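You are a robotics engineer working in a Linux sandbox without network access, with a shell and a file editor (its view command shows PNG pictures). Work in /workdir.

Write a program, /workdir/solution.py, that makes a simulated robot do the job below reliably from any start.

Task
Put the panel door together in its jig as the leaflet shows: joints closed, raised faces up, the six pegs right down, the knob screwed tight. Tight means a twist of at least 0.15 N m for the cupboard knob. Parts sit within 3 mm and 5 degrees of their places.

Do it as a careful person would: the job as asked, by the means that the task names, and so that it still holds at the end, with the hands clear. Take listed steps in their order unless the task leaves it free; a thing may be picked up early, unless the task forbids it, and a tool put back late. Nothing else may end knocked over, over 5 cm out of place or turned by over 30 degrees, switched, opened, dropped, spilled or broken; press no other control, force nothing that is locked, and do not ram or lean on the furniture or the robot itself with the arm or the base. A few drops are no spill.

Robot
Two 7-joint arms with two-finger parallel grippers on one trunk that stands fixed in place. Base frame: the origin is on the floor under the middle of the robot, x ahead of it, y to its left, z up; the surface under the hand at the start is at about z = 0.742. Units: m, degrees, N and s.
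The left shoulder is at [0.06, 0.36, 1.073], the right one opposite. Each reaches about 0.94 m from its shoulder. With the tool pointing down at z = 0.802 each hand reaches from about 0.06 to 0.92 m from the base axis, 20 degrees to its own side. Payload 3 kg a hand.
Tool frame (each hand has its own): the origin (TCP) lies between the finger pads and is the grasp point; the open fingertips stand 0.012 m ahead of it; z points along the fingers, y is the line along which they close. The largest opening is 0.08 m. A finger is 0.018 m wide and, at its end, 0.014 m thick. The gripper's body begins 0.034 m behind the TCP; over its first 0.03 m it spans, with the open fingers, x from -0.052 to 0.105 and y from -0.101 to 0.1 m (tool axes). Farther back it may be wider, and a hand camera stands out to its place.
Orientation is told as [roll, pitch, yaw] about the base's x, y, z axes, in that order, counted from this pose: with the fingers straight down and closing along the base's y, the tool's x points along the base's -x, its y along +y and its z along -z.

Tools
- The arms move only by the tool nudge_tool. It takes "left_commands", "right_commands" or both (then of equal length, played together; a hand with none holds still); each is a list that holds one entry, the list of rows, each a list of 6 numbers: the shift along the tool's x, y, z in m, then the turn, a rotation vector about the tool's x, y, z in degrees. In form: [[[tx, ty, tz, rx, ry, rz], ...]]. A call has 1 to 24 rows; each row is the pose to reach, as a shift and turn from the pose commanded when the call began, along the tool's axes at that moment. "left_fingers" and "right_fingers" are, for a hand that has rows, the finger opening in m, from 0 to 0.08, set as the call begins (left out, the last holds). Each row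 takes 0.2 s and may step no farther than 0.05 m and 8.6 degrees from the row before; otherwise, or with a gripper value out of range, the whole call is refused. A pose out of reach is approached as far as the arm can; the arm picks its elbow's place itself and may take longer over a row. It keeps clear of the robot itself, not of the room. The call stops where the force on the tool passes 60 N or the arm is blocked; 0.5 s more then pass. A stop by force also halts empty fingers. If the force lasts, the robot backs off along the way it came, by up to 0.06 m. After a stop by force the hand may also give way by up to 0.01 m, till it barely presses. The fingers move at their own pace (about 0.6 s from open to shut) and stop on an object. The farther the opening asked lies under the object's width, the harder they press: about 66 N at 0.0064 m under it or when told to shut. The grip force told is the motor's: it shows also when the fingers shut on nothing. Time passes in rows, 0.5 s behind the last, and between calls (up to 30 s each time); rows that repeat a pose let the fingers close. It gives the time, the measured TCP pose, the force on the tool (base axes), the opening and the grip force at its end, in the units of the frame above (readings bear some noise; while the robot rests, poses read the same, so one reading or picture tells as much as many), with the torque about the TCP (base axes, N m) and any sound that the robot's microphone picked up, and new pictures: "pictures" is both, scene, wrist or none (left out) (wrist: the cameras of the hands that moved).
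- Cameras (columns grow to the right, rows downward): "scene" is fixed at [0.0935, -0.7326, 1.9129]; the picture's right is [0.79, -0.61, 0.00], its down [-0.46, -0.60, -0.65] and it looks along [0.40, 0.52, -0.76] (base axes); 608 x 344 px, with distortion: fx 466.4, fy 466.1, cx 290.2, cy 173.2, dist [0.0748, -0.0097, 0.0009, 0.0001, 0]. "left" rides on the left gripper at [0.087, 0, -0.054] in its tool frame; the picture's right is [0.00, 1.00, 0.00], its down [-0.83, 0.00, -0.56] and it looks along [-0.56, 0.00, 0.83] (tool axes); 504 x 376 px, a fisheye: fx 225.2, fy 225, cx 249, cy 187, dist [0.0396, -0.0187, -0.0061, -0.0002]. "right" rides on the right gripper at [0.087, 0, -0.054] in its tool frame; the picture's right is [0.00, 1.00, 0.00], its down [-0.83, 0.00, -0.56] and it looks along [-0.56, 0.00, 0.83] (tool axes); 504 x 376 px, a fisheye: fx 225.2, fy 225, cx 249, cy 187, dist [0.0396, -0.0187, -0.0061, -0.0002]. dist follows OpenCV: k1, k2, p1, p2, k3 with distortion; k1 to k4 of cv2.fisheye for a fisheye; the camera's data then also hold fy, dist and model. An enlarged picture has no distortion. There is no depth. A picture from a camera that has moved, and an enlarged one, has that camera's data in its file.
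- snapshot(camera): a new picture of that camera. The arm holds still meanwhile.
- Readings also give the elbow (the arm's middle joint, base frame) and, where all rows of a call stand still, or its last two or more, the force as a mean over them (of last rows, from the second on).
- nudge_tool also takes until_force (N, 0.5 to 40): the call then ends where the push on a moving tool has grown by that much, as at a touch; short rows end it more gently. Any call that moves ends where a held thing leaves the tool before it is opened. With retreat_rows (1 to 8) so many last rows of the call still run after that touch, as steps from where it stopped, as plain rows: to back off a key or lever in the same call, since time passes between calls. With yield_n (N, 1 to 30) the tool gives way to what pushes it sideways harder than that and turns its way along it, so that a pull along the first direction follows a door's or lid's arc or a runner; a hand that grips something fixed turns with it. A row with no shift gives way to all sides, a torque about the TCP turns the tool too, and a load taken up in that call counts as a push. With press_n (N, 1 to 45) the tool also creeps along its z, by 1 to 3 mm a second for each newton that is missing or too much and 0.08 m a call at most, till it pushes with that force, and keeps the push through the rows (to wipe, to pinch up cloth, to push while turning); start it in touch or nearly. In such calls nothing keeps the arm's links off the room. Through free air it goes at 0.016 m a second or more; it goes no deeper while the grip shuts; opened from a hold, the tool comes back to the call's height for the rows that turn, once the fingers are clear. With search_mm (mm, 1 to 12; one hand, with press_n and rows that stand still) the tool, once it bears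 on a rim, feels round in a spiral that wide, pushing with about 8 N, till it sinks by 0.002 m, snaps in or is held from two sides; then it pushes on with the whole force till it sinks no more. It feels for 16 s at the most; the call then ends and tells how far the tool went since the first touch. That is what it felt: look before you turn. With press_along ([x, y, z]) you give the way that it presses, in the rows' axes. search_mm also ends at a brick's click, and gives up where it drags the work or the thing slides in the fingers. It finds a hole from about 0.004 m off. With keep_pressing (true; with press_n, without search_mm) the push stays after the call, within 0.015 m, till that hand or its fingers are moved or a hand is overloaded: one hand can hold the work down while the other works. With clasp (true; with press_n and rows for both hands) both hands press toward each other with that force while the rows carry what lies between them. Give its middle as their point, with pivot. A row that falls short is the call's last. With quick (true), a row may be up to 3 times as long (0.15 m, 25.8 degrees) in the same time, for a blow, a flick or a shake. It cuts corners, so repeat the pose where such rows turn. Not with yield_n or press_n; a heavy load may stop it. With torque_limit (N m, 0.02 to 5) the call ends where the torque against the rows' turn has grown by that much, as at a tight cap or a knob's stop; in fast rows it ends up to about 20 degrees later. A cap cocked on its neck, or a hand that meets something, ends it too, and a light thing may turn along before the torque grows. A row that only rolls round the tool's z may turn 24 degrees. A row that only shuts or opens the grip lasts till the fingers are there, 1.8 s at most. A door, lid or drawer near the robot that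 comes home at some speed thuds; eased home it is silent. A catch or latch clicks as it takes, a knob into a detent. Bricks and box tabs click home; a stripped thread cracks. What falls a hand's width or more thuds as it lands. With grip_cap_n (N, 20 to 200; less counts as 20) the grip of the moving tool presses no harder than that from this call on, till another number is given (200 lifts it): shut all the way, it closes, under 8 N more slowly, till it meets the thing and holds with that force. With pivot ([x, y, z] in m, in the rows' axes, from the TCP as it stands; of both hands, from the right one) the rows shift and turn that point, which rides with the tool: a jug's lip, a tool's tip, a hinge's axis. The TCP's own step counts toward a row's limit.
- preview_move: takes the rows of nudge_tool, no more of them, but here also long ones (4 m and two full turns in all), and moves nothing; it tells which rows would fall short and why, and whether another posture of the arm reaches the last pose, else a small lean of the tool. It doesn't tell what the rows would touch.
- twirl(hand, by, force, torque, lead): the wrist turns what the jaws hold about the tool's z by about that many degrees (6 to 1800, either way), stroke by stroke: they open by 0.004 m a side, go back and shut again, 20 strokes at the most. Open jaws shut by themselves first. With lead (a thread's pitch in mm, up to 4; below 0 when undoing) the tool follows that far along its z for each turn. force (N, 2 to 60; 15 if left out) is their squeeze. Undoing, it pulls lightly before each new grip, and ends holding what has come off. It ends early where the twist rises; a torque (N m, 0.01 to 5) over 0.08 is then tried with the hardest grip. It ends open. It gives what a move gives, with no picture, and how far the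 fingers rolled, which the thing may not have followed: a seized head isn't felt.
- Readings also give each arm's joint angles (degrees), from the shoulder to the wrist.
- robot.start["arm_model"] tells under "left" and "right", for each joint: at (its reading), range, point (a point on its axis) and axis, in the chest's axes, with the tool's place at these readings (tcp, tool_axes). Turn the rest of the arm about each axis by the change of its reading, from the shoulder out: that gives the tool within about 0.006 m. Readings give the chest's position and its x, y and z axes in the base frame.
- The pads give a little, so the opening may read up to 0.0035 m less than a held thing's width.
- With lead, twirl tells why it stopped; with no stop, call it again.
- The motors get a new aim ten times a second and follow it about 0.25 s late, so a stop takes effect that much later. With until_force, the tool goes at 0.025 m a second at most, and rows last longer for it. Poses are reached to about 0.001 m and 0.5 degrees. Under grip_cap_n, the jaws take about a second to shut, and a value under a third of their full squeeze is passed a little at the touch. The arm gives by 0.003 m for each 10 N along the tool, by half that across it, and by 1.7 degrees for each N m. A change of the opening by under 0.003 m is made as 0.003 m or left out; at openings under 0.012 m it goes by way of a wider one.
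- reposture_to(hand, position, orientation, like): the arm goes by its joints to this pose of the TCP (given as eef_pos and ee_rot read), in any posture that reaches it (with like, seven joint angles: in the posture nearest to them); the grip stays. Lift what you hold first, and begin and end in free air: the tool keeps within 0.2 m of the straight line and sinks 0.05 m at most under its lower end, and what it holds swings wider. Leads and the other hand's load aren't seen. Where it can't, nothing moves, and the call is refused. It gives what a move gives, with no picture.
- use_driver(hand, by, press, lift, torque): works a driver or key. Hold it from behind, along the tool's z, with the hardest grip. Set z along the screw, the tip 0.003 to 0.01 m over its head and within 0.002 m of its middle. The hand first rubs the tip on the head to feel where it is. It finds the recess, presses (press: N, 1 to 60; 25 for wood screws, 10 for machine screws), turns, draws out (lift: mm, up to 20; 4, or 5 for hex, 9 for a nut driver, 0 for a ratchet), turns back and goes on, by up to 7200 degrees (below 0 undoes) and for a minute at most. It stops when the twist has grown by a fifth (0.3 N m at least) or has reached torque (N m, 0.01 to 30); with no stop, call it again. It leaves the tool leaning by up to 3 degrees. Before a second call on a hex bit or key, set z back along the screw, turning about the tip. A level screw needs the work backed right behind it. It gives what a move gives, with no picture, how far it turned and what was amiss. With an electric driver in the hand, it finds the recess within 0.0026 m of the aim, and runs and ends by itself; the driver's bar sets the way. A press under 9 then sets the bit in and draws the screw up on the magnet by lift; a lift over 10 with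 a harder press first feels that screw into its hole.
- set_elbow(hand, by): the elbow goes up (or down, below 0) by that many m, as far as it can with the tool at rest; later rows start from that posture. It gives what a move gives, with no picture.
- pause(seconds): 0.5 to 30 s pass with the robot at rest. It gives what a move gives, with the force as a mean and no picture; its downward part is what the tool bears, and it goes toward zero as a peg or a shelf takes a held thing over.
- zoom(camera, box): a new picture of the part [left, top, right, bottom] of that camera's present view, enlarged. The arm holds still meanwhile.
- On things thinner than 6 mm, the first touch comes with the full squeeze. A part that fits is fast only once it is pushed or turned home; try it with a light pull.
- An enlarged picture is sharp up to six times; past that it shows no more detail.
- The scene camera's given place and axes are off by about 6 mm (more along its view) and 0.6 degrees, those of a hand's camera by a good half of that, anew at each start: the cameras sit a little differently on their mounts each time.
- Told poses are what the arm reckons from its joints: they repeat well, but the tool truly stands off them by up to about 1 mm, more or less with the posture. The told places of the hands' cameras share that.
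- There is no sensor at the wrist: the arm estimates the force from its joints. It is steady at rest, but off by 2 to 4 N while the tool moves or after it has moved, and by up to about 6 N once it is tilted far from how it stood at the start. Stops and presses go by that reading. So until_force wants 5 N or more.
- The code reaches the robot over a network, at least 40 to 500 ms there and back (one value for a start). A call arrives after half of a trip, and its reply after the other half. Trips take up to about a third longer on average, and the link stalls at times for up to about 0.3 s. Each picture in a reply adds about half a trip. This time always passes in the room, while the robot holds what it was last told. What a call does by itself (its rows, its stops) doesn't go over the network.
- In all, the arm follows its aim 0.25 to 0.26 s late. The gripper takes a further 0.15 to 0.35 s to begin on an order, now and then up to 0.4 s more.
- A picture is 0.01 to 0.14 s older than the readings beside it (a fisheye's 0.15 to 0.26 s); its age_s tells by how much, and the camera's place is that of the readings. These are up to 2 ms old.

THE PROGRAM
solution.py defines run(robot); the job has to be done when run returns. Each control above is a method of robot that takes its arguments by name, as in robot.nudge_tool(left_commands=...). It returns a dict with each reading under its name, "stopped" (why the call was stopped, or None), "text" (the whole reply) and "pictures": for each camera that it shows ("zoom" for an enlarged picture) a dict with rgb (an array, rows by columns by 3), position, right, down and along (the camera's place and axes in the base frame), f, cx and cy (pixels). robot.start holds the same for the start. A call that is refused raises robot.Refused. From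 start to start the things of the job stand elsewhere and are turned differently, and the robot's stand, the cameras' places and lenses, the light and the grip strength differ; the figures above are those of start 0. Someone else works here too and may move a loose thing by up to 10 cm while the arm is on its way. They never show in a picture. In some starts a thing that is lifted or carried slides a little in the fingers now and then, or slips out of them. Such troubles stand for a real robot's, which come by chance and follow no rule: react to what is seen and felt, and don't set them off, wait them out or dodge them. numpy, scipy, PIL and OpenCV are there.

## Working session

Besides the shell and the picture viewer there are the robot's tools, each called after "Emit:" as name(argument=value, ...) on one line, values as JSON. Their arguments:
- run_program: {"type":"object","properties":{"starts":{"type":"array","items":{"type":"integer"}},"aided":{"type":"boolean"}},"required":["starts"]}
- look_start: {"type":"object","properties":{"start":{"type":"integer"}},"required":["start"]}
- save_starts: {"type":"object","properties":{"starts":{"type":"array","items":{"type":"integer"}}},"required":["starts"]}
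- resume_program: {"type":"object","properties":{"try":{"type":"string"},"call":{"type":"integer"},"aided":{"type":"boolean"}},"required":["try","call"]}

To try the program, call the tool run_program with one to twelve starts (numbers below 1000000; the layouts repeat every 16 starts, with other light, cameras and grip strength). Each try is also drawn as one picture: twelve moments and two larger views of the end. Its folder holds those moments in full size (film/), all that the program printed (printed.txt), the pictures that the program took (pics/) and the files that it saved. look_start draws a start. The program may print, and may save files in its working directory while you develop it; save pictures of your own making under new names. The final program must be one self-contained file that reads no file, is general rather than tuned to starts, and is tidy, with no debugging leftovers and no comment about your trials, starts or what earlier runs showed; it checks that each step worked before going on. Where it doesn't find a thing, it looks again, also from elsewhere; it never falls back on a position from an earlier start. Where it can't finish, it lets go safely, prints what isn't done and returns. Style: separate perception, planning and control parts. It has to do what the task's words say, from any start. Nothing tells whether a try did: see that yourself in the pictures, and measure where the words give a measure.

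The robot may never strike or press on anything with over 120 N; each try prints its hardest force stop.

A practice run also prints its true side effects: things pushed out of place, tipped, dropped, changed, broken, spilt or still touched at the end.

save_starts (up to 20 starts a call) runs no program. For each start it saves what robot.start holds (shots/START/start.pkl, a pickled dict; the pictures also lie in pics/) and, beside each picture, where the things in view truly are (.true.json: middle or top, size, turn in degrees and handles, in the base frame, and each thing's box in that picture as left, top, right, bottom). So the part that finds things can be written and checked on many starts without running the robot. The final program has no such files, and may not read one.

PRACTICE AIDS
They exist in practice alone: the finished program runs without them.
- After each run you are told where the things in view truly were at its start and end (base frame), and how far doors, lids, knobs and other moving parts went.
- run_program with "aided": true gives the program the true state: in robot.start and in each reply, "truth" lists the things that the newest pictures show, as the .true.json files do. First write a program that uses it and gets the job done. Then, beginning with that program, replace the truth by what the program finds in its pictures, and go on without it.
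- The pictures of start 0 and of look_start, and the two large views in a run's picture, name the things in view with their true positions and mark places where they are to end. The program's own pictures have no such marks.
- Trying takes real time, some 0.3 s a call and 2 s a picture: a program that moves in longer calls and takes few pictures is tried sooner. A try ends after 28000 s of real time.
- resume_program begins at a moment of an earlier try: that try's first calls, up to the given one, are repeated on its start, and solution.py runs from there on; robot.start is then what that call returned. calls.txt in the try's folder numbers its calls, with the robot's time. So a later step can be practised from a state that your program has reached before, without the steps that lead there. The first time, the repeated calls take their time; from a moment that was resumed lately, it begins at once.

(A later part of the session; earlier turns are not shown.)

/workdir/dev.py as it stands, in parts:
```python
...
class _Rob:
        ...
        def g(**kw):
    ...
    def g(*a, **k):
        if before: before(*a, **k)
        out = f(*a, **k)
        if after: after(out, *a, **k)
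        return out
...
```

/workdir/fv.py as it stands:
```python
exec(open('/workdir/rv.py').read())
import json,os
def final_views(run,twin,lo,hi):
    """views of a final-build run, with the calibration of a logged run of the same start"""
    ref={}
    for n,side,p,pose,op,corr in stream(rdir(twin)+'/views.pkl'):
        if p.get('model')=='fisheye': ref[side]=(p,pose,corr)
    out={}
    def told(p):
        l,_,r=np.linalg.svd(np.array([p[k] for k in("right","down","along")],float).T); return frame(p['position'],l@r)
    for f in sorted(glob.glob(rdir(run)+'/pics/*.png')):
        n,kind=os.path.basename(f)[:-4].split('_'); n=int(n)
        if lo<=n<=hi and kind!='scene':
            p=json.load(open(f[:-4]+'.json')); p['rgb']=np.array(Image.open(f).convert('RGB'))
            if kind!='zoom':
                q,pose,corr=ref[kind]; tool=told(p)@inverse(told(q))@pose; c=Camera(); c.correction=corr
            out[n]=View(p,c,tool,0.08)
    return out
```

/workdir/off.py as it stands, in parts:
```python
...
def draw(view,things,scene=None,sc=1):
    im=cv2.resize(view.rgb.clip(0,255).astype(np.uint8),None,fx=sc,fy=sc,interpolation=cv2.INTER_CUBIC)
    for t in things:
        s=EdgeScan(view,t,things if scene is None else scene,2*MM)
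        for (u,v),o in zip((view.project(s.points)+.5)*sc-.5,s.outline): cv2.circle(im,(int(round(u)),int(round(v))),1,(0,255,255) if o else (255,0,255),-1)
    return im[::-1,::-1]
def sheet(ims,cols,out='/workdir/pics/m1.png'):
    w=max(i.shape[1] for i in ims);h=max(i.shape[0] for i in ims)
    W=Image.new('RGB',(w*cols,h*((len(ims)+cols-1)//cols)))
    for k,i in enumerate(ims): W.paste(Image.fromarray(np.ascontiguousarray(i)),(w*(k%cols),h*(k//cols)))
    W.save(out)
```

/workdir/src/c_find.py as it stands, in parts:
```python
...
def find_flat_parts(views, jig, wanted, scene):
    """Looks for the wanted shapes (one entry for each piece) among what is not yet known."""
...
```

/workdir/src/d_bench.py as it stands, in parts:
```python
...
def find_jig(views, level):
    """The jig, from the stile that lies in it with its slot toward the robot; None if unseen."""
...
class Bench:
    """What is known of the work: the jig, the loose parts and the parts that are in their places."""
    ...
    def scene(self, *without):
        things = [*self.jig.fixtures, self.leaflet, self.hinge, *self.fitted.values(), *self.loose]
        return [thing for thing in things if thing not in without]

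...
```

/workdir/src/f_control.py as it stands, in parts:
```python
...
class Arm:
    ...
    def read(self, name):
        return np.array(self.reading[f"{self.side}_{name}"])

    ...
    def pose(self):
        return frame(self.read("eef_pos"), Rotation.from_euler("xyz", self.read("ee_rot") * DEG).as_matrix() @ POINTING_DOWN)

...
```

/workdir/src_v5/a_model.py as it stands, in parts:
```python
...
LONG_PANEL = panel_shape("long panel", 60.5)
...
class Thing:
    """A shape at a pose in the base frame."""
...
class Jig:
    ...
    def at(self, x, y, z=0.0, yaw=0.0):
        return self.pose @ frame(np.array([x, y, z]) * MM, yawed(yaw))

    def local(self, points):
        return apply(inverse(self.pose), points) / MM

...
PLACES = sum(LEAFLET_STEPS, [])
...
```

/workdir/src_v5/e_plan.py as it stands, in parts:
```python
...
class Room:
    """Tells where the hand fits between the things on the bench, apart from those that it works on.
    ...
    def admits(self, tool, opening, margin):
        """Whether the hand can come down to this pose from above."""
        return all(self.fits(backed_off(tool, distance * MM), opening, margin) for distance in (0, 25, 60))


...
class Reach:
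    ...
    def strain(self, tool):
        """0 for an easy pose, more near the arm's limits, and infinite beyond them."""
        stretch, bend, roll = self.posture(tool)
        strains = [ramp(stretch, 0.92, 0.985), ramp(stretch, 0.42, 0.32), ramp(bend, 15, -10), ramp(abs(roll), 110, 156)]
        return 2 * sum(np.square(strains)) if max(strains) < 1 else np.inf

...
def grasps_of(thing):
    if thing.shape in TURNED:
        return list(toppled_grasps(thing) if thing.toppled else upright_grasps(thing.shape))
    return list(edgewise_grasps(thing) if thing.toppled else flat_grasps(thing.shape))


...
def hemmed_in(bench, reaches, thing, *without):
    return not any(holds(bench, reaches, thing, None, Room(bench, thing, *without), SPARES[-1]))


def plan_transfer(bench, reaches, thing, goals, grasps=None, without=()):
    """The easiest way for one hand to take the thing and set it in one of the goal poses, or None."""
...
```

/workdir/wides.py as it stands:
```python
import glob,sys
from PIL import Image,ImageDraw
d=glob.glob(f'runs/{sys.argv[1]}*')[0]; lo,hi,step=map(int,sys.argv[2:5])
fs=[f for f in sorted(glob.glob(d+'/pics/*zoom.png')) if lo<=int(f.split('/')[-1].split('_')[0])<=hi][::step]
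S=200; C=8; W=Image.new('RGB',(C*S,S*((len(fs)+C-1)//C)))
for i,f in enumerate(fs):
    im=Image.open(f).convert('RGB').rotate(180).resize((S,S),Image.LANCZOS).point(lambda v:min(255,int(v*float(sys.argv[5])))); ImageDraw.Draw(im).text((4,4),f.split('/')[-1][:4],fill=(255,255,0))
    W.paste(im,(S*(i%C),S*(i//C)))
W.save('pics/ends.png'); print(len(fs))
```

```bash
cd /workdir && sed -n 150,400p src/a_model.py; cat rv.py
```

```text
        samples = []
        for number, edge in enumerate([*outline, *detail]):
            for a, b in zip(edge[:-1], edge[1:]):
                count = max(1, int(np.linalg.norm(b - a) ** 0.7 / 1.5))
                samples += [[*(a + (b - a) * (k + 0.5) / count) * MM, *unit(b - a), number, len(edge) > 2]
                            for k in range(count)]
        self.samples = np.array(samples).reshape(-1, 8)
        self.outline_count = len(outline)

    def edges_from(self, eye):
        """Points, tangents and edge numbers of the edges that show from this point of view."""
        points, of_hole = self.samples[:, :3], self.samples[:, 7] > 0
        grazed = of_hole & (unit(eye - points)[:, 2] < 0.25)
        shown = self.samples[~grazed & ~self.hides(points, eye, -0.3 * MM)]
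        return shown[:, :3], shown[:, 3:6], shown[:, 6].astype(int)

    def hides(self, points, eye, margin):
        ray = (eye - points)[:, None] + 1e-12
        low = (self.boxes[None, :, :, 0] - margin - points[:, None]) / ray
        high = (self.boxes[None, :, :, 1] + margin - points[:, None]) / ray
        enters, leaves = np.minimum(low, high).max(2), np.maximum(low, high).min(2)
        return (np.maximum(enters, 0.005) < np.minimum(leaves, 1)).any(1)


class RoundShape(Shape):
    """A turned part, given by its profile of (radius, height) from the foot up."""

    def __init__(self, name, boxes, profile):
        super().__init__(name, boxes)
        self.profile = np.array(profile, float) * MM
        self.outline_count = 8
        angles = np.arange(12) * np.pi / 6
        heights = np.union1d(self.profile[:, 1], np.linspace(0, self.height, 8))
        self.cloud = np.array([[r * np.cos(a), r * np.sin(a), z]
                               for z, r in zip(heights, self.radius_at(heights)) for a in angles])

    def radius_at(self, height):
        return np.interp(height, self.profile[:, 1], self.profile[:, 0], left=0, right=0)

    def edges_from(self, eye):
        profile = np.vstack([[0, 0], self.profile, [0, self.height]])
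        along = unit(np.diff(profile, axis=0))
        normals = np.stack([along[:, 1], -along[:, 0]], 1)
        distance, bearing = np.hypot(eye[0], eye[1]) + 1e-9, np.arctan2(eye[1], eye[0])
        found = []
        for a, b, (nr, nz), (tr, tz) in zip(profile[:-1], profile[1:], normals, along):
            cosine = (nr * a[0] + nz * (a[1] - eye[2])) / (nr * distance + 1e-12)
            if abs(cosine) < 1:
                count = max(1, int(np.linalg.norm(b - a) / (2.5 * MM)))
                for k, side in itertools.product(range(count), (-1, 1)):
                    (r, z), phi = a + (b - a) * (k + 0.5) / count, bearing + side * np.arccos(cosine)
                    found.append([r * np.cos(phi), r * np.sin(phi), z, tr * np.cos(phi), tr * np.sin(phi), tz])
        for (r, z), below, above in zip(profile[1:-1], normals[:-1], normals[1:]):
            if below[0] * above[1] > below[1] * above[0]:
                phis = np.linspace(0, 2 * np.pi, int(np.pi * r / MM), endpoint=False)
                sight = np.stack([distance * np.cos(phis - bearing) - r, np.full(len(phis), eye[2] - z)], 1)
                for phi in phis[(sight @ below) * (sight @ above) < 0]:
                    found.append([r * np.cos(phi), r * np.sin(phi), z, -np.sin(phi), np.cos(phi), 0])
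        found = np.array(found).reshape(-1, 6)
        found = found[~self.hides(found[:, :3], eye, -0.3 * MM)]
        across = unit(np.cross(eye - self.middle, UP))
        offset = found[:, :3] - self.middle
        quarter = 2 * (offset @ across > 0) + (offset @ np.cross(across, eye - self.middle) > 0)
        return found[:, :3], found[:, 3:], quarter + 4 * (found[:, 5] == 0)

    def hides(self, points, eye, margin):
        ray = unit(eye - points)
        nearest = np.maximum(((self.middle - points) * ray).sum(1), 0)
        steps = np.maximum(nearest[:, None] + np.linspace(-self.radius, self.radius, 17), 1.5 * MM)
        path = points[:, None] + steps[..., None] * ray[:, None]
        radius = self.radius_at(path[..., 2])
        return ((radius > 0) & (np.hypot(path[..., 0], path[..., 1]) < radius + margin)).any(1)


RAIL_Y = (130, 20, -130)
HOLE_DEPTH = 16
RAIL_LENGTH = 116
STUD = (-2, -45)
THREAD_LENGTH = 6.7 * MM
THREAD_PITCH = 1 * MM


def stile_shape(name, side):
    """A stile whose slot opens toward side (1 or -1) along x."""
    holes = [circle(side * (18 - HOLE_DEPTH), y, 20, 5.05) for y in RAIL_Y]
    slot = [line((side * 18, -140, z), (side * 18, 140, z)) for z in (7, 13)]
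    boxes = [(-18, 18, -158, 158, 0, 20)]
    if side > 0:
        boxes.append((STUD[0] - 3, STUD[0] + 3, STUD[1] - 3, STUD[1] + 3, 20, 30))
    return Shape(name, boxes, rectangle(18, 158, 20) + holes, slot + lower_edges(18, 158, 20))


def rail_shape(name, half_width, grooves):
    half, tenon = RAIL_LENGTH / 2, half_width - 7
    outline = rectangle(half, half_width, 20)
    for end in (-1, 1):
        outline += [circle(end * (half + HOLE_DEPTH), 0, 12.5, 5.5),
                    line((end * 86, 2 - tenon, 11.5), (end * 86, tenon - 2, 11.5))]
        outline += [line((end * 60, y, 12.5), (end * 83, y, 12.5)) for y in (-tenon, tenon)]
    detail = [line((-half, side * half_width, z), (half, side * half_width, z)) for side in grooves for z in (7, 13)]
    boxes = [(-half, half, -half_width, half_width, 0, 20), (-86, 86, -tenon, tenon, 7.5, 11.5)]
    return Shape(name, boxes, outline, detail + lower_edges(half, half_width, 20), len(grooves) == 2)


def panel_shape(name, half_length):
    boxes = [(-27.5, 27.5, -half_length, half_length, 7.5, 11.5),
             (-20.5, 20.5, 7 - half_length, half_length - 7, 0, 7.5),
             (-13, 13, 15 - half_length, half_length - 15, 11.5, 18)]
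    detail = rectangle(20.5, half_length - 7, 12.3) + rectangle(13, half_length - 15, 18)
    return Shape(name, boxes, rectangle(27.5, half_length, 11.5), detail, True)


def muntin_shape(name, half_length):
    body = half_length - 6
    tips = [line((-4, y, 11.5), (4, y, 11.5)) for y in (-half_length, half_length)]
    grooves = [line((x, -body, z), (x, body, z)) for x in (-14, 14) for z in (7, 13)]
    boxes = [(-14, 14, -body, body, 0, 19.5), (-7, 7, -half_length, half_length, 7.5, 11.5)]
    return Shape(name, boxes, rectangle(14, body, 19.5) + tips, grooves + lower_edges(14, body, 19.5), True)


HINGE_STILE = stile_shape("hinge stile", -1)
KNOB_STILE = stile_shape("knob stile", 1)
LOCK_RAIL = rail_shape("lock rail", 22, (-1, 1))
END_RAIL = rail_shape("end rail", 18, (-1,))
SHORT_PANEL = panel_shape("short panel", 40.5)
LONG_PANEL = panel_shape("long panel", 60.5)
SHORT_MUNTIN = muntin_shape("short muntin", 40.5)
LONG_MUNTIN = muntin_shape("long muntin", 60.5)
PEG = RoundShape("peg", [(-5, 5, -5, 5, 0, 40)], [(3, 0), (4.8, 5), (4.8, 40)])
KNOB = RoundShape("knob", [(-14, 14, -9, 9, 0, 30), (-9, 9, -14, 14, 0, 30)],
                  [(9, 0), (9, 3.5), (7, 7), (7, 13), (14, 15.5), (14, 24), (12.5, 26), (8, 28.5), (2, 30)])

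STILES = (HINGE_STILE, KNOB_STILE)
RAILS = (END_RAIL, LOCK_RAIL)
PANELS = (SHORT_PANEL, LONG_PANEL)
MUNTINS = (SHORT_MUNTIN, LONG_MUNTIN)
TURNED = (PEG, KNOB)

BOARD = Shape("board", [(-282, 56, -440, 440, -12, 0)])
TABLE = Shape("table", [(-320, 500, -620, 620, -80, -12)])
FENCE = Shape("fence", [(36, 52, -176, 176, 0, 17), (2, 36, -176, -158, 0, 17), (2, 36, 158, 176, 0, 17)])
HOLDER = Shape("peg holder", [(-47, 27, 244, 362, 0, 16)])
HOLDER_HOLES = [(x, y, 2) for x in (-31, 11) for y in (261, 303, 345)]
LEAFLET = Shape("leaflet", [(0, 100, -210, 210, 0, 310)], [line((0, y, 12), (0, y, 280)) for y in (-210, 210)])
LEAFLET_BOUNDS = Shape("room for the leaflet", [(-8, 100, -300, 300, 0, 320)])
HINGE_POSE = frame([18 * MM, 0, 0])
LEAFLET_POSE = frame(np.array([76, 0, -12]) * MM, turn([0, 30 * DEG, 0]))


class Thing:
    """A shape at a pose in the base frame."""

    def __init__(self, shape, pose):
        self.shape = shape
        self.pose = pose
        self.score = 0.0
        self.sides_known = shape is not END_RAIL

    @property
    def middle(self):
        return apply(self.pose, self.shape.middle)

    @property
    def tilt(self):
        return angle_between(self.pose[:3, 2], UP)

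    @property
    def toppled(self):
        return self.tilt > 50

    @property
    def cloud(self):
        return apply(self.pose, self.shape.cloud)

    def distance(self, points):
        return box_distance(self.shape.boxes, apply(inverse(self.pose), points))


class Jig:
    """The board and all that is fixed on and around it. Its own coordinates are millimetres."""

    def __init__(self, pose):
        self.pose = pose
        self.level = pose[2, 3]
        self.inward, self.leftward = pose[:3, 0], pose[:3, 1]
        self.board, self.table, self.holder = Thing(BOARD, pose), Thing(TABLE, pose), Thing(HOLDER, pose)
        self.fixtures = [Thing(FENCE, pose), self.holder]

    def at(self, x, y, z=0.0, yaw=0.0):
        return self.pose @ frame(np.array([x, y, z]) * MM, yawed(yaw))

    def local(self, points):
        return apply(inverse(self.pose), points) / MM

    def ground(self, point):
        """The height at which a peg stands here: in the holder, on the board or on the table."""
        x, y, _ = self.local(point) * MM
        for shape, height in ((HOLDER, HOLDER_HOLES[0][2] * MM), (BOARD, 0.0)):
            if (np.abs([x, y] - shape.middle[:2]) < shape.size[:2] / 2).all():
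                return self.level + height
        return self.level + TABLE.height

    def open_ground(self, points):
        """Whether a loose thing can lie at these points: on the table and not under the leaflet."""
        x, y, _ = np.moveaxis(self.local(points), -1, 0)
        return (x > -300) & (np.abs(y) < 580) & (x < np.where(np.abs(y) < 160, 70, 220))


# Where a part belongs in the jig and, for a flat one, the x from which it is slid home.
Place = namedtuple("Place", "shape x y z yaw start", defaults=(0, 0, None))

RAIL_PLACES = [Place(END_RAIL, -58, RAIL_Y[0], start=-90), Place(LOCK_RAIL, -58, RAIL_Y[1], start=-90),
               Place(END_RAIL, -58, RAIL_Y[2], yaw=180, start=-90)]
PANEL_PLACES = [Place(shape, x, y, start=-175) for x in (-22, -94) for shape, y in ((SHORT_PANEL, 77), (LONG_PANEL, -57))]
STILE_PLACE = Place(KNOB_STILE, -134, 0, start=-166)
KNOB_PLACE = Place(KNOB, STILE_PLACE.x + STUD[0], STUD[1], z=20)
LEAFLET_STEPS = [
    RAIL_PLACES,
    PANEL_PLACES[:2],
    [Place(SHORT_MUNTIN, -58, 77, start=-162), Place(LONG_MUNTIN, -58, -57, start=-162)],
    PANEL_PLACES[2:],
    [STILE_PLACE],
    [Place(PEG, x, y) for x in (HOLE_DEPTH, -RAIL_LENGTH - HOLE_DEPTH) for y in RAIL_Y[::-1]],
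    [KNOB_PLACE],
]
PLACES = sum(LEAFLET_STEPS, [])


# ======================================================================================
# The hand, in its tool frame
# ======================================================================================

POINTING_DOWN = np.diag([-1.0, 1.0, -1.0])
FINGERTIP = 12 * MM
FINGER_HALF_WIDTH = 9 * MM
WIDEST_OPENING = 80 * MM
PALM = Shape("palm", [(-24, 24, -103, 103, -130, -37)])
HAND_BODY = Shape("hand", [(-24, 24, -103, 103, -130, -40), (-53, -24, -19, 19, -95, -46),
                           (24, 108, -18, 18, -110, -36), (-60, 60, -60, 60, -270, -130)])


def fingers_shape(opening):
    half = opening / MM / 2
    right = [(-9, 9, half, half + 14.5, -8, 12), (-10, 10, half + 6, half + 21, -18, -8),
             (-11, 11, half + 6, half + 28, -42, -18)]
    return Shape("fingers", right + [(x0, x1, -y1, -y0, z0, z1) for x0, x1, y0, y1, z0, z1 in right])


exec(open('/workdir/off.py').read())
SH={x.name:x for x in (*STILES,*RAILS,*PANELS,*MUNTINS,*TURNED)}
def stream(f):
    with open(f,'rb') as fh:
        while True:
            try: yield pickle.load(fh)
            except EOFError: return
def rdir(r): return glob.glob(f'/workdir/runs/{r}*')[0]
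def views(r,lo=0,hi=1e9):
    out={}
    for n,side,p,pose,op,corr in stream(rdir(r)+'/views.pkl'):
        if lo<=n<=hi:
            p['rgb']=cv2.imdecode(p['rgb'],1)[...,::-1]; c=Camera(); c.correction=corr; out[n]=View(p,c,pose,op); out[n].side=side
    return out
def states(r): return dict(stream(rdir(r)+'/states.pkl'))
def bench_at(r,n):
    S=states(r); st=S[max(k for k in S if k<=n)]
    def mk(d):
        t=Thing(SH[d[0]],d[1]); t.sides_known=d[2]; return t
    b=Bench(Jig(st['jig'])); b.hinge.pose=st['hinge']; b.loose=[mk(d) for d in st['loose']]; b.fitted={PLACES[i]:mk(d) for i,d in st['fitted'].items()}
    if st.get('leaflet',(0,))[0]: b.leaflet=Thing(LEAFLET,st['leaflet'][1])
    return b
ST=pickle.load(open('/workdir/shots/0/start.pkl','rb')); RS=[Reach(h,ST) for h in('left','right')]
```

```bash
cd /workdir && ls runs/038_start156/pics | grep png | tail -70 | tr '\n' ' '; ls runs/038_start156/film; cat off.py | head -40; ls -d runs/*start12 runs/*start28 runs/*start44 runs/*start60 runs/*start76 runs/*start92 runs/*start108 runs/*start124 runs/*start140 2>/dev/null
```

```text
350_left.png 351_zoom.png 363_left.png 364_zoom.png 375_left.png 376_zoom.png 379_right.png 380_zoom.png 391_right.png 392_zoom.png 404_left.png 405_zoom.png 408_right.png 409_zoom.png 419_right.png 420_zoom.png 422_right.png 423_zoom.png 426_right.png 427_zoom.png 429_right.png 430_zoom.png 433_right.png 434_zoom.png 436_right.png 437_zoom.png 439_right.png 440_zoom.png 442_right.png 443_zoom.png 447_right.png 448_zoom.png 450_right.png 451_zoom.png 453_right.png 454_zoom.png 456_right.png 457_zoom.png 460_right.png 461_zoom.png 463_right.png 464_zoom.png 466_right.png 467_zoom.png 469_right.png 470_zoom.png 474_right.png 475_zoom.png 477_right.png 478_zoom.png 480_right.png 481_zoom.png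 483_right.png 484_zoom.png 487_right.png 488_zoom.png 490_right.png 491_zoom.png 493_right.png 494_zoom.png 496_right.png 497_zoom.png 501_right.png 502_zoom.png 504_right.png 505_zoom.png 507_right.png 508_zoom.png 510_right.png 511_zoom.png 00_0s.png
01_35s.png
02_63s.png
03_105s.png
04_177s.png
05_222s.png
06_309s.png
07_383s.png
08_533s.png
09_735s.png
10_816s.png
11_937s.png
import glob,pickle,time,sys
from PIL import Image
for f in sorted(glob.glob('/workdir/src/*.py')): exec(compile(open(f).read(),f,'exec'))
np.set_printoptions(precision=2,suppress=True,linewidth=170)
NAMES={'knob stile':(KNOB_STILE,90),'end rail':(END_RAIL,90),'lock rail':(LOCK_RAIL,90),'short raised panel':(SHORT_PANEL,90),'long raised panel':(LONG_PANEL,90),'short muntin':(SHORT_MUNTIN,90),'long muntin':(LONG_MUNTIN,90),'drawbore peg':(PEG,0)}
STARTS=[0,2,3,4,6,8,9,10,12,13,14,15]
def dataset(s):
    d=pickle.load(open(f'/workdir/data/{s}.pkl','rb')); cams={'left':Camera(),'right':Camera()}; V=[]
    for p in d['pics']:
        v=View(p,cams[p['hand']],frame(p['tcp'],Rotation.from_euler('xyz',p['rot'],degrees=True).as_matrix()@POINTING_DOWN),0.08); v.tag=p['tag']; v.side=p['hand']; V.append(v)
    T=[]
    for t in d['truth']:
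        sh,dy=NAMES[t['name']]; th=Thing(sh,frame([*t['centre'][:2],t['foot_top_z'][0]],yawed(t['yaw']+dy))); th.true=t; T.append(th)
    return d,cams,V,T
def draw(view,things,scene=None,sc=1):
    im=cv2.resize(view.rgb.clip(0,255).astype(np.uint8),None,fx=sc,fy=sc,interpolation=cv2.INTER_CUBIC)
    for t in things:
        s=EdgeScan(view,t,things if scene is None else scene,2*MM)
        for (u,v),o in zip((view.project(s.points)+.5)*sc-.5,s.outline): cv2.circle(im,(int(round(u)),int(round(v))),1,(0,255,255) if o else (255,0,255),-1)
    return im[::-1,::-1]
def sheet(ims,cols,out='/workdir/pics/m1.png'):
    w=max(i.shape[1] for i in ims);h=max(i.shape[0] for i in ims)
    W=Image.new('RGB',(w*cols,h*((len(ims)+cols-1)//cols)))
    for k,i in enumerate(ims): W.paste(Image.fromarray(np.ascontiguousarray(i)),(w*(k%cols),h*(k//cols)))
    W.save(out)
runs/009_start12
runs/016_start44
runs/017_start60
runs/020_start76
runs/027_start108
runs/033_start140
```

View /workdir/runs/038_start156/film.png

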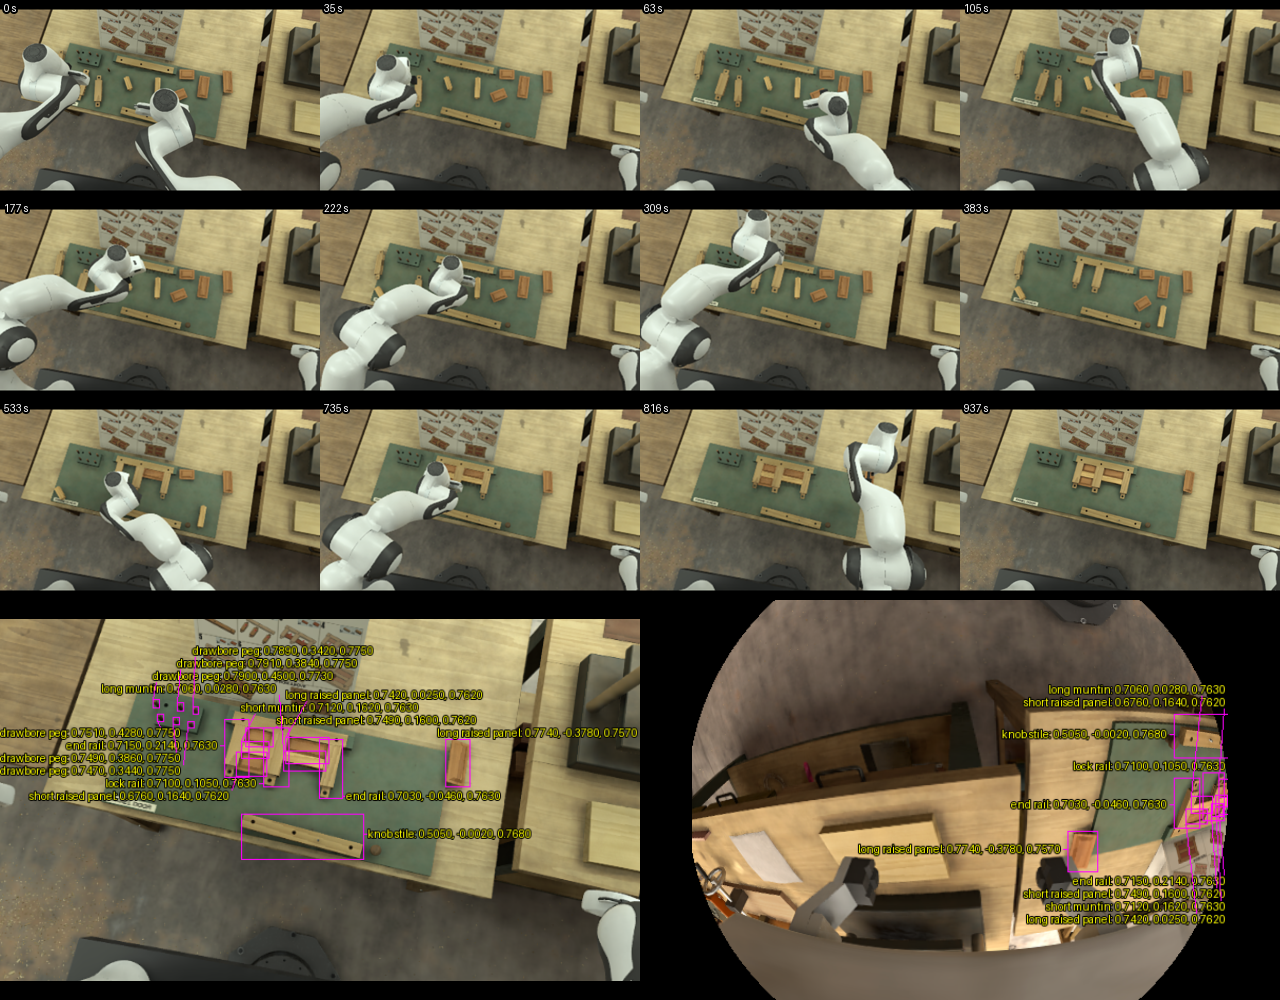

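```bash
cd /workdir && cat > t1.py <<'E'
exec(open('fv.py').read())
V=final_views('038_start156','033_start140',404,435)
for v in V.values(): v.camera.correction=np.zeros(6)
print([ (n,v.fisheye) for n,v in V.items()])
jig=find_jig([V[404],V[405]],0.753); print(jig.pose)
b=Bench(jig)
for vs in ([408,409],[419,420,422,423,426,427,429,430]):
    vs=[V[k] for k in vs]
    T=find_flat_parts(vs,jig,[LONG_PANEL],b.scene())
    for t in T:
        print(t.score,t.tilt,jig.local(t.middle),t.pose)
        b.loose=[t]
        print('hemmed',hemmed_in(b,RS,t), sum(RS[1].strain(t.pose@g.pose)<np.inf for g in grasps_of(t)),sum(Room(b,t).admits(t.pose@g.pose,g.width+.007,.00175) for g in grasps_of(t)),len(grasps_of(t)))
pickle.dump((jig.pose,t.pose),open('c156.pkl','wb'))
sheet([draw(V[k],T) for k in (409,420,423,427,430)],3)
E
python t1.py; sed -n 355,375p runs/038_start156/calls.txt | cut -c1-220
```

```text
[(404, [0.0396, -0.0187, -0.0061, -0.0002]), (405, None), (408, [0.0396, -0.0187, -0.0061, -0.0002]), (409, None), (419, [0.0396, -0.0187, -0.0061, -0.0002]), (420, None), (422, [0.0396, -0.0187, -0.0061, -0.0002]), (423, None), (426, [0.0396, -0.0187, -0.0061, -0.0002]), (427, None), (429, [0.0396, -0.0187, -0.0061, -0.0002]), (430, None), (433, [0.0396, -0.0187, -0.0061, -0.0002]), (434, None)]
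[[ 1.    0.05  0.    0.77]
 [-0.05  1.    0.    0.09]
 [ 0.    0.    1.    0.75]
 [ 0.    0.    0.    1.  ]]
0.8428558930718734 15.386307693817947 [  25.91 -454.75    5.34] [[ 0.17  0.99 -0.01  0.77]
 [-0.95  0.16 -0.27 -0.37]
 [-0.26  0.05  0.96  0.74]
 [ 0.    0.    0.    1.  ]]
hemmed False 116 120 196
355 740.2 s nudge_tool
356 740.7 s snapshot
357 741.4 s zoom
358 746.3 s nudge_tool
359 750.4 s nudge_tool
360 750.9 s snapshot
361 751.6 s zoom
362 753.3 s nudge_tool
363 756.0 s nudge_tool
364 758.2 s nudge_tool
365 759.4 s nudge_tool
366 760.4 s nudge_tool
367 761.7 s nudge_tool
368 764.6 s nudge_tool
369 766.1 s set_elbow
370 767.5 s pause
371 768.0 s snapshot
372 768.7 s zoom
373 770.8 s nudge_tool
374 771.3 s snapshot
375 772.1 s zoom
```

```bash
cd /workdir && cat > t1.py <<'E'
exec(open('fv.py').read())
V=final_views('038_start156','033_start140',404,460)
for v in V.values(): v.camera.correction=np.zeros(6)
jig=find_jig([V[404],V[405]],0.753)
b=Bench(jig)
for p in PLACES[:8]: b.fitted[p]=Thing(p.shape,jig.at(p.x,p.y,p.z,p.yaw))
print([p.shape.name for p in b.fitted])
ks=sorted(V)
for vs in ([408,409],[419,420,422,423,426,427,429,430],[433,434,436,437,439,440,442,443],[447,448,450,451,453,454,456,457]):
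    vs=[V[k] for k in vs]; b.loose=[]
    T=find_flat_parts(vs,jig,[LONG_PANEL],b.scene())
    for t in T:
        print(t.score,t.tilt,jig.local(t.middle),t.pose[:3,:3].round(2).tolist())
        b.loose=[t]
        print('hemmed',hemmed_in(b,RS,t), sum(RS[1].strain(t.pose@g.pose)<np.inf for g in grasps_of(t)),sum(Room(b,t).admits(t.pose@g.pose,g.width+.007,.00175) for g in grasps_of(t)),len(grasps_of(t)))
        print(bool(plan_transfer(b,RS,t,[jig.at(-175,-57)])))
pickle.dump((jig.pose,t.pose),open('c156.pkl','wb'))
sheet([draw(V[k],T) for k in (409,420,423,427,430)],3)
E
python t1.py
```

```text
['end rail', 'lock rail', 'end rail', 'short panel', 'long panel', 'short muntin', 'long muntin', 'short panel']
0.8428558930718734 15.386307693817947 [  25.91 -454.75    5.34] [[0.17, 0.99, -0.01], [-0.95, 0.16, -0.27], [-0.26, 0.05, 0.96]]
hemmed False 116 120 196
True
0.6191248329176701 15.067484152580672 [  29.56 -462.69    1.44] [[-0.02, 1.0, -0.01], [-0.97, -0.02, -0.26], [-0.26, 0.0, 0.97]]
hemmed True 148 0 196
False
0.6257973866718005 14.997685794227996 [  29.33 -462.74    1.28] [[0.02, -1.0, -0.01], [0.97, 0.02, -0.26], [0.26, -0.0, 0.97]]
hemmed True 148 0 196
False
0.6150817870834937 15.204398175851596 [  29.57 -462.66    1.45] [[0.02, -1.0, -0.01], [0.96, 0.02, -0.26], [0.26, -0.0, 0.96]]
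hemmed True 148 0 196
False
```

View /workdir/pics/m1.png

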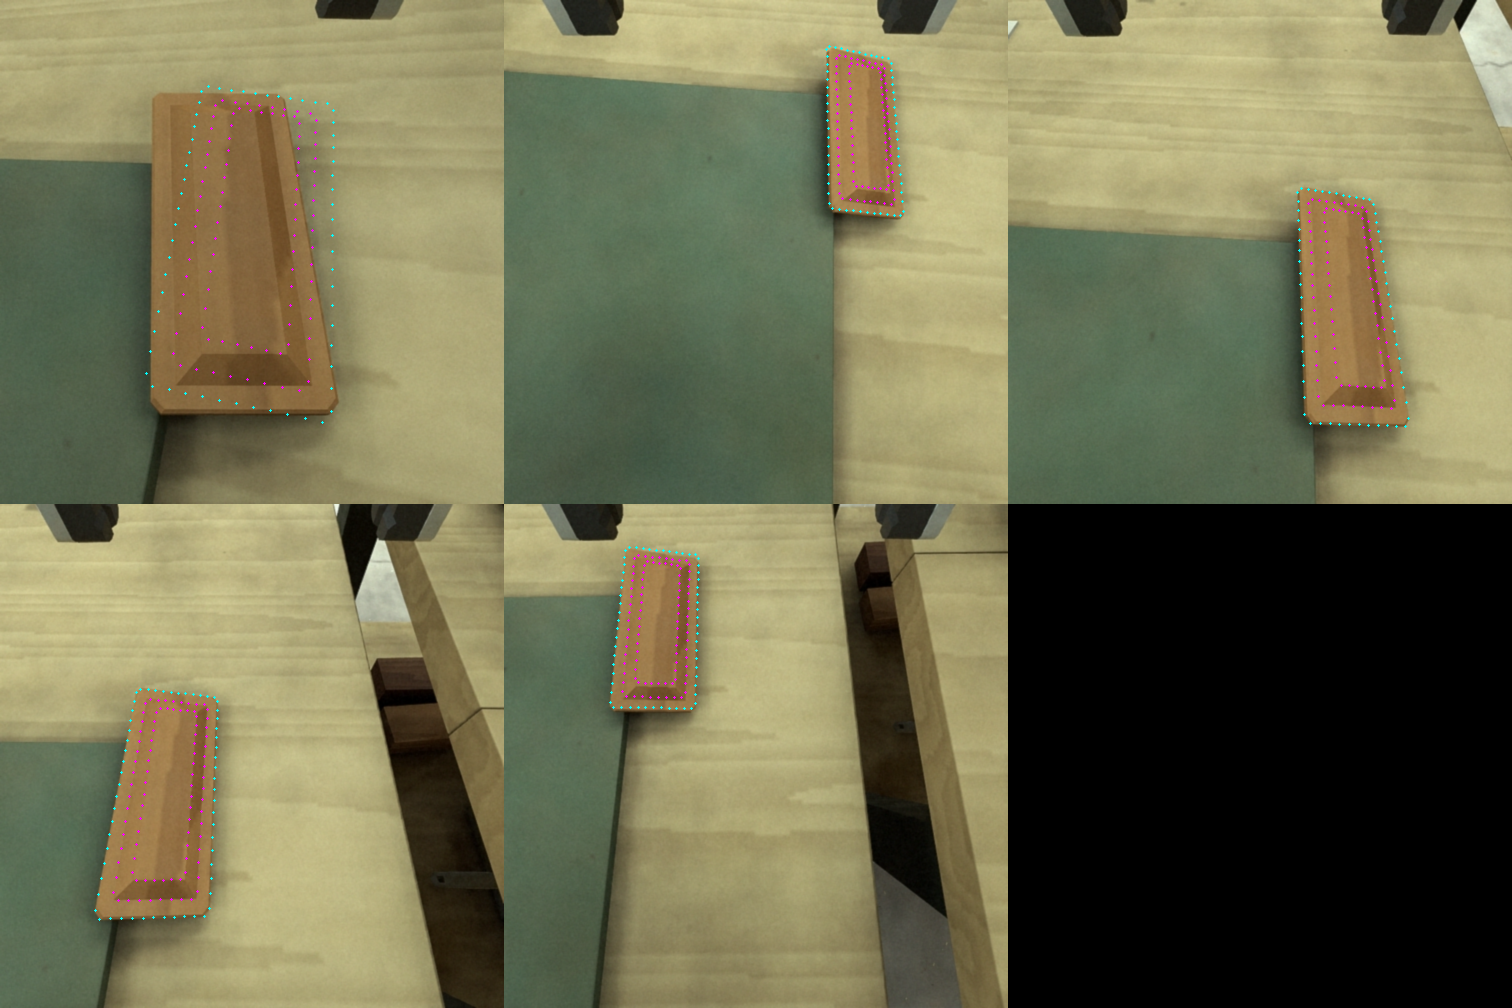

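```bash
cd /workdir && ls runs/038_start7017/pics | grep zoom.png | sort -n | tail -150 | cut -d_ -f1 | tr '\n' ' '; wc -l runs/038_start7017/calls.txt; sed -i 's/sorted(glob.glob(d+.\/pics\/\*zoom.png.))/sorted(glob.glob(d+"\/pics\/*zoom.png"),key=lambda f:int(f.split("\/")[-1].split("_")[0]))/' wides.py; python wides.py 038_start7017 440 800 1 1.1
```

```text
841 855 858 861 864 867 870 873 876 879 882 886 889 892 895 898 902 905 908 911 914 917 920 926 929 932 935 938 941 946 949 952 955 964 967 970 973 976 979 982 986 989 992 995 999 1002 1005 1008 1011 1014 1017 1020 1023 1026 1029 1032 1037 1040 1043 1046 1049 1052 1057 1060 1063 1066 1069 1072 1075 1079 1082 1085 1089 1092 1095 1098 1101 1104 1107 1110 1113 1116 1119 1122 1128 1131 1134 1137 1141 1144 1149 1152 1155 1158 1163 1166 1169 1172 1175 1179 1182 1187 1190 1193 1197 1200 1203 1206 1209 1212 1215 1218 1221 1224 1227 1230 1234 1237 1240 1243 1246 1249 1254 1257 1260 1263 1266 1269 1272 1275 1278 1281 1285 1288 1291 1294 1297 1300 1304 1307 1310 1313 1316 1319 1325 1328 1331 1334 1337 1340 1274 runs/038_start7017/calls.txt
76
```

View /workdir/pics/ends.png

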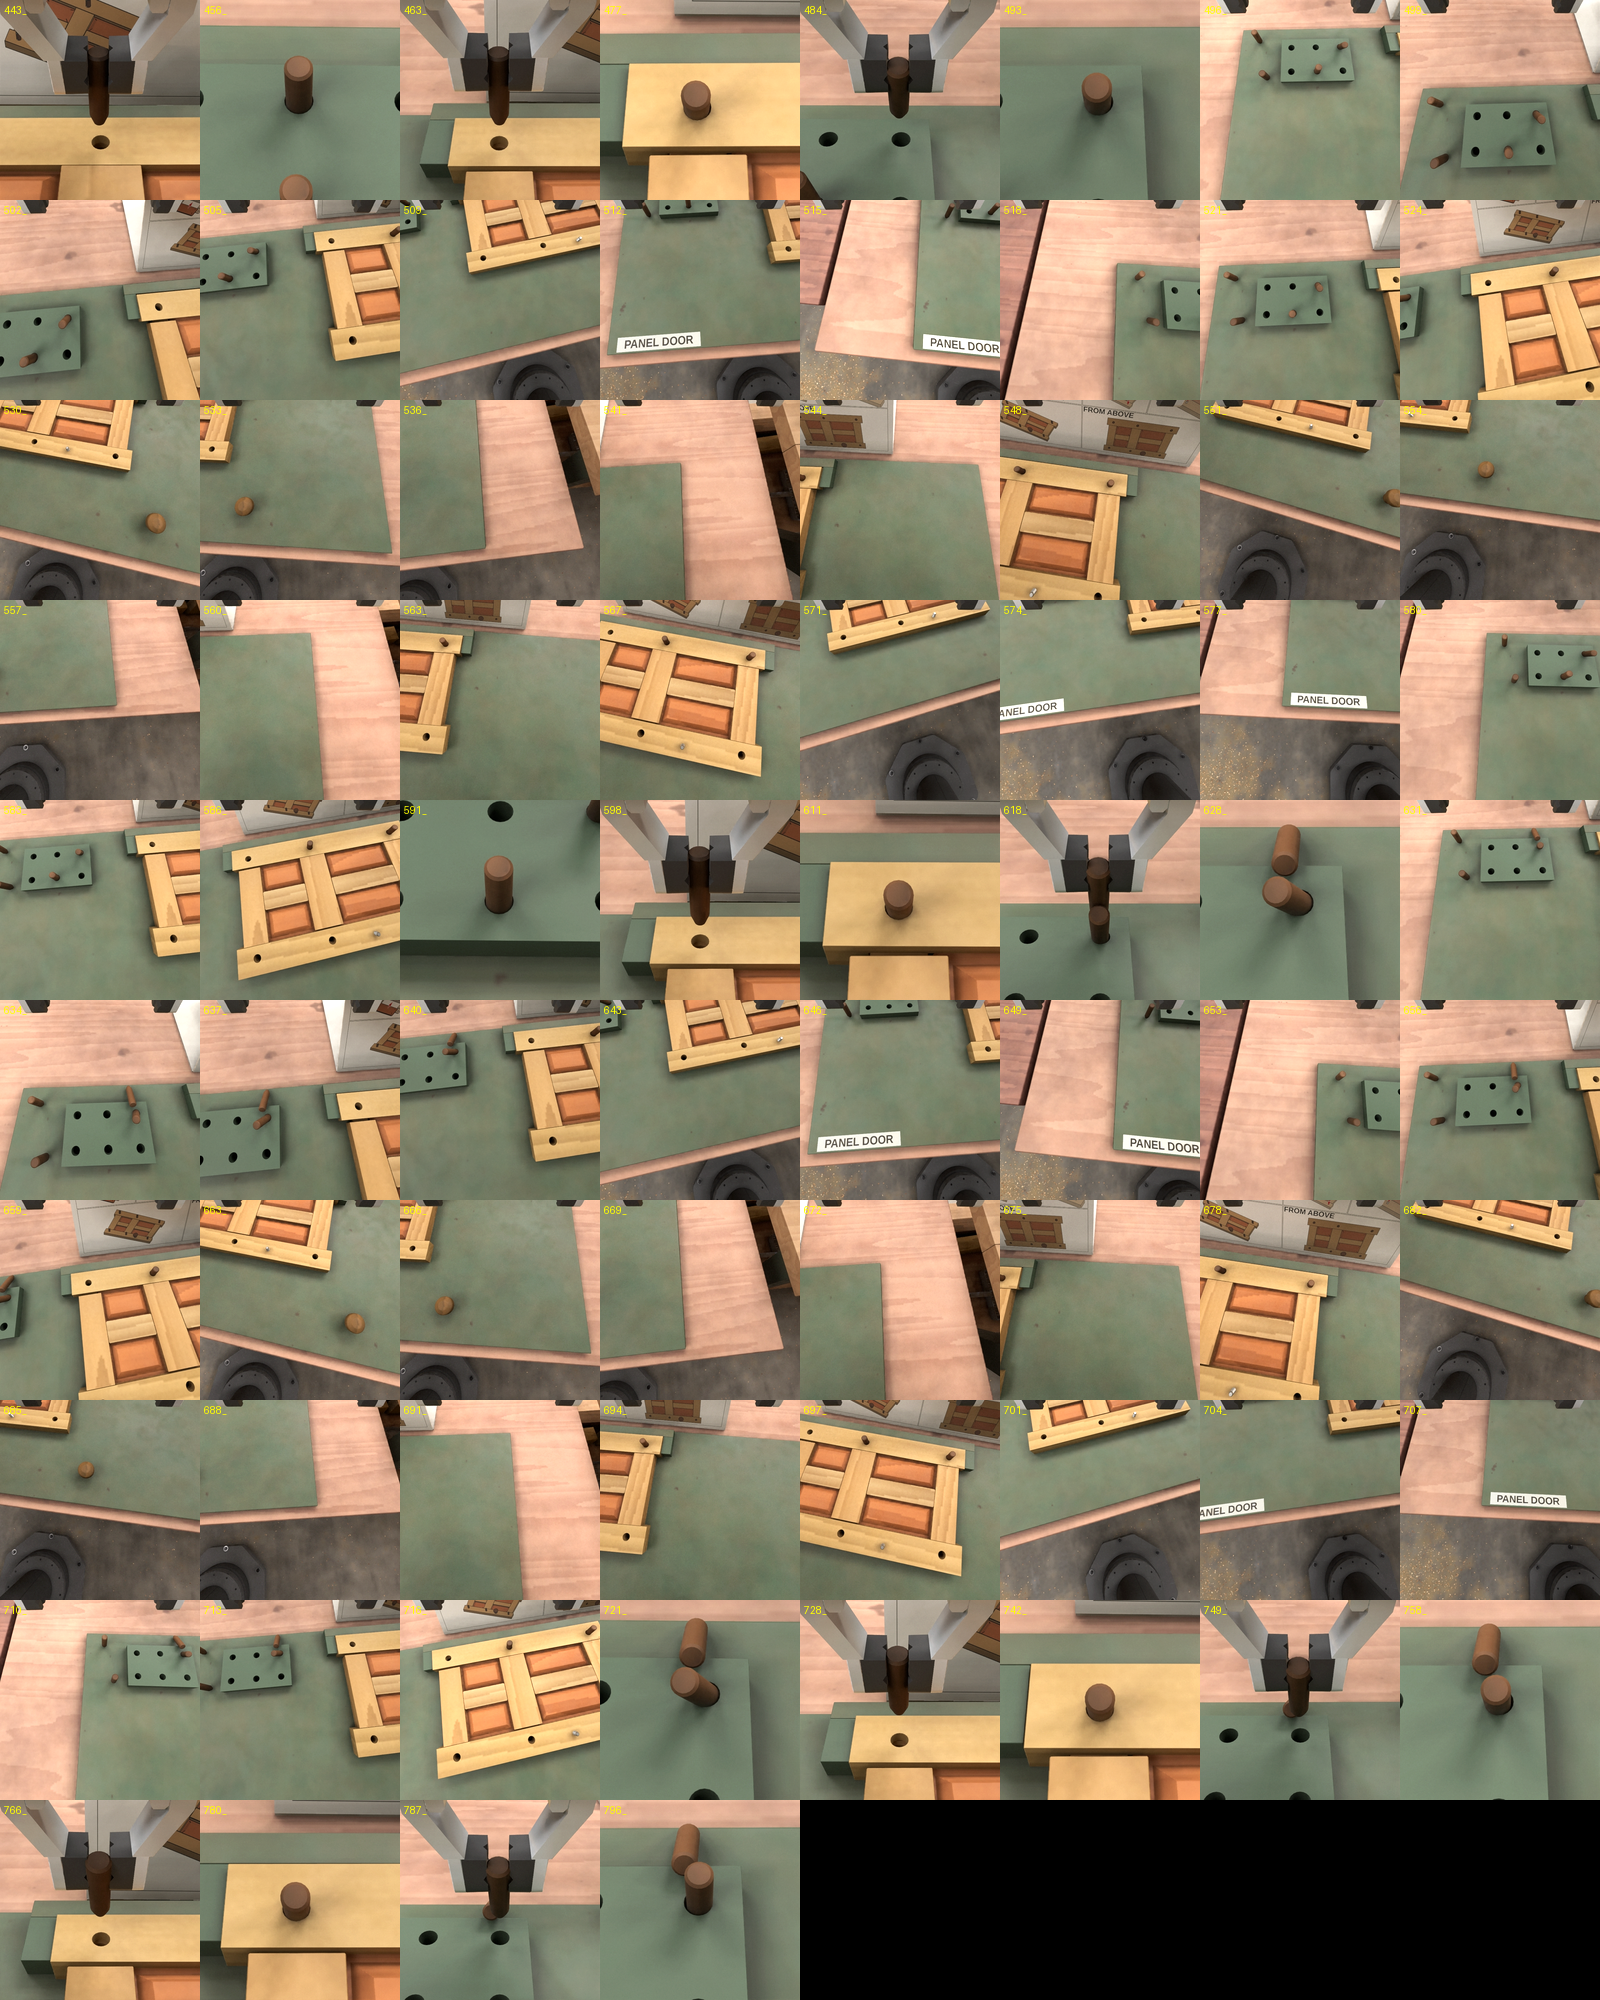

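```bash
cd /workdir && sed -n 405,445p runs/038_start7017/calls.txt | cut -c1-200 | tr '\n' ';'; cat > solution.py <<'E'
def run(robot):
    r = robot.snapshot(camera="left")
    print(robot.start["text"][:600])
    for t in r["truth"]: print(t["name"], t.get("centre"), t.get("foot_top_z"), t.get("yaw"))
    r = robot.snapshot(camera="scene")
    for t in r["truth"]: print(t["name"], t.get("centre"), t.get("foot_top_z"), t.get("yaw"))
    open("x").read()
E
```

```text
405 732.3 s nudge_tool;406 733.3 s nudge_tool;407 736.9 s nudge_tool;408 737.2 s snapshot;409 737.6 s zoom;410 739.1 s nudge_tool;411 740.8 s nudge_tool;412 742.4 s nudge_tool;413 743.5 s nudge_tool;414 746.0 s nudge_tool;415 746.3 s snapshot;416 746.6 s zoom;417 747.9 s nudge_tool;418 749.5 s nudge_tool;419 751.5 s nudge_tool;420 752.5 s nudge_tool;421 754.1 s nudge_tool;422 755.6 s nudge_tool;423 757.2 s nudge_tool;424 759.2 s nudge_tool;425 761.1 s nudge_tool;426 762.1 s nudge_tool;427 764.6 s nudge_tool;428 764.9 s snapshot;429 765.3 s zoom;430 766.6 s nudge_tool;431 768.4 s nudge_tool;432 769.9 s nudge_tool;433 770.9 s nudge_tool;434 773.1 s nudge_tool;435 773.3 s snapshot;436 773.6 s zoom;437 774.8 s nudge_tool;438 776.4 s nudge_tool;439 784.0 s nudge_tool;440 785.3 s nudge_tool;441 786.3 s nudge_tool;442 787.6 s nudge_tool;443 789.7 s nudge_tool;444 790.0 s snapshot;445 790.3 s zoom;
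```

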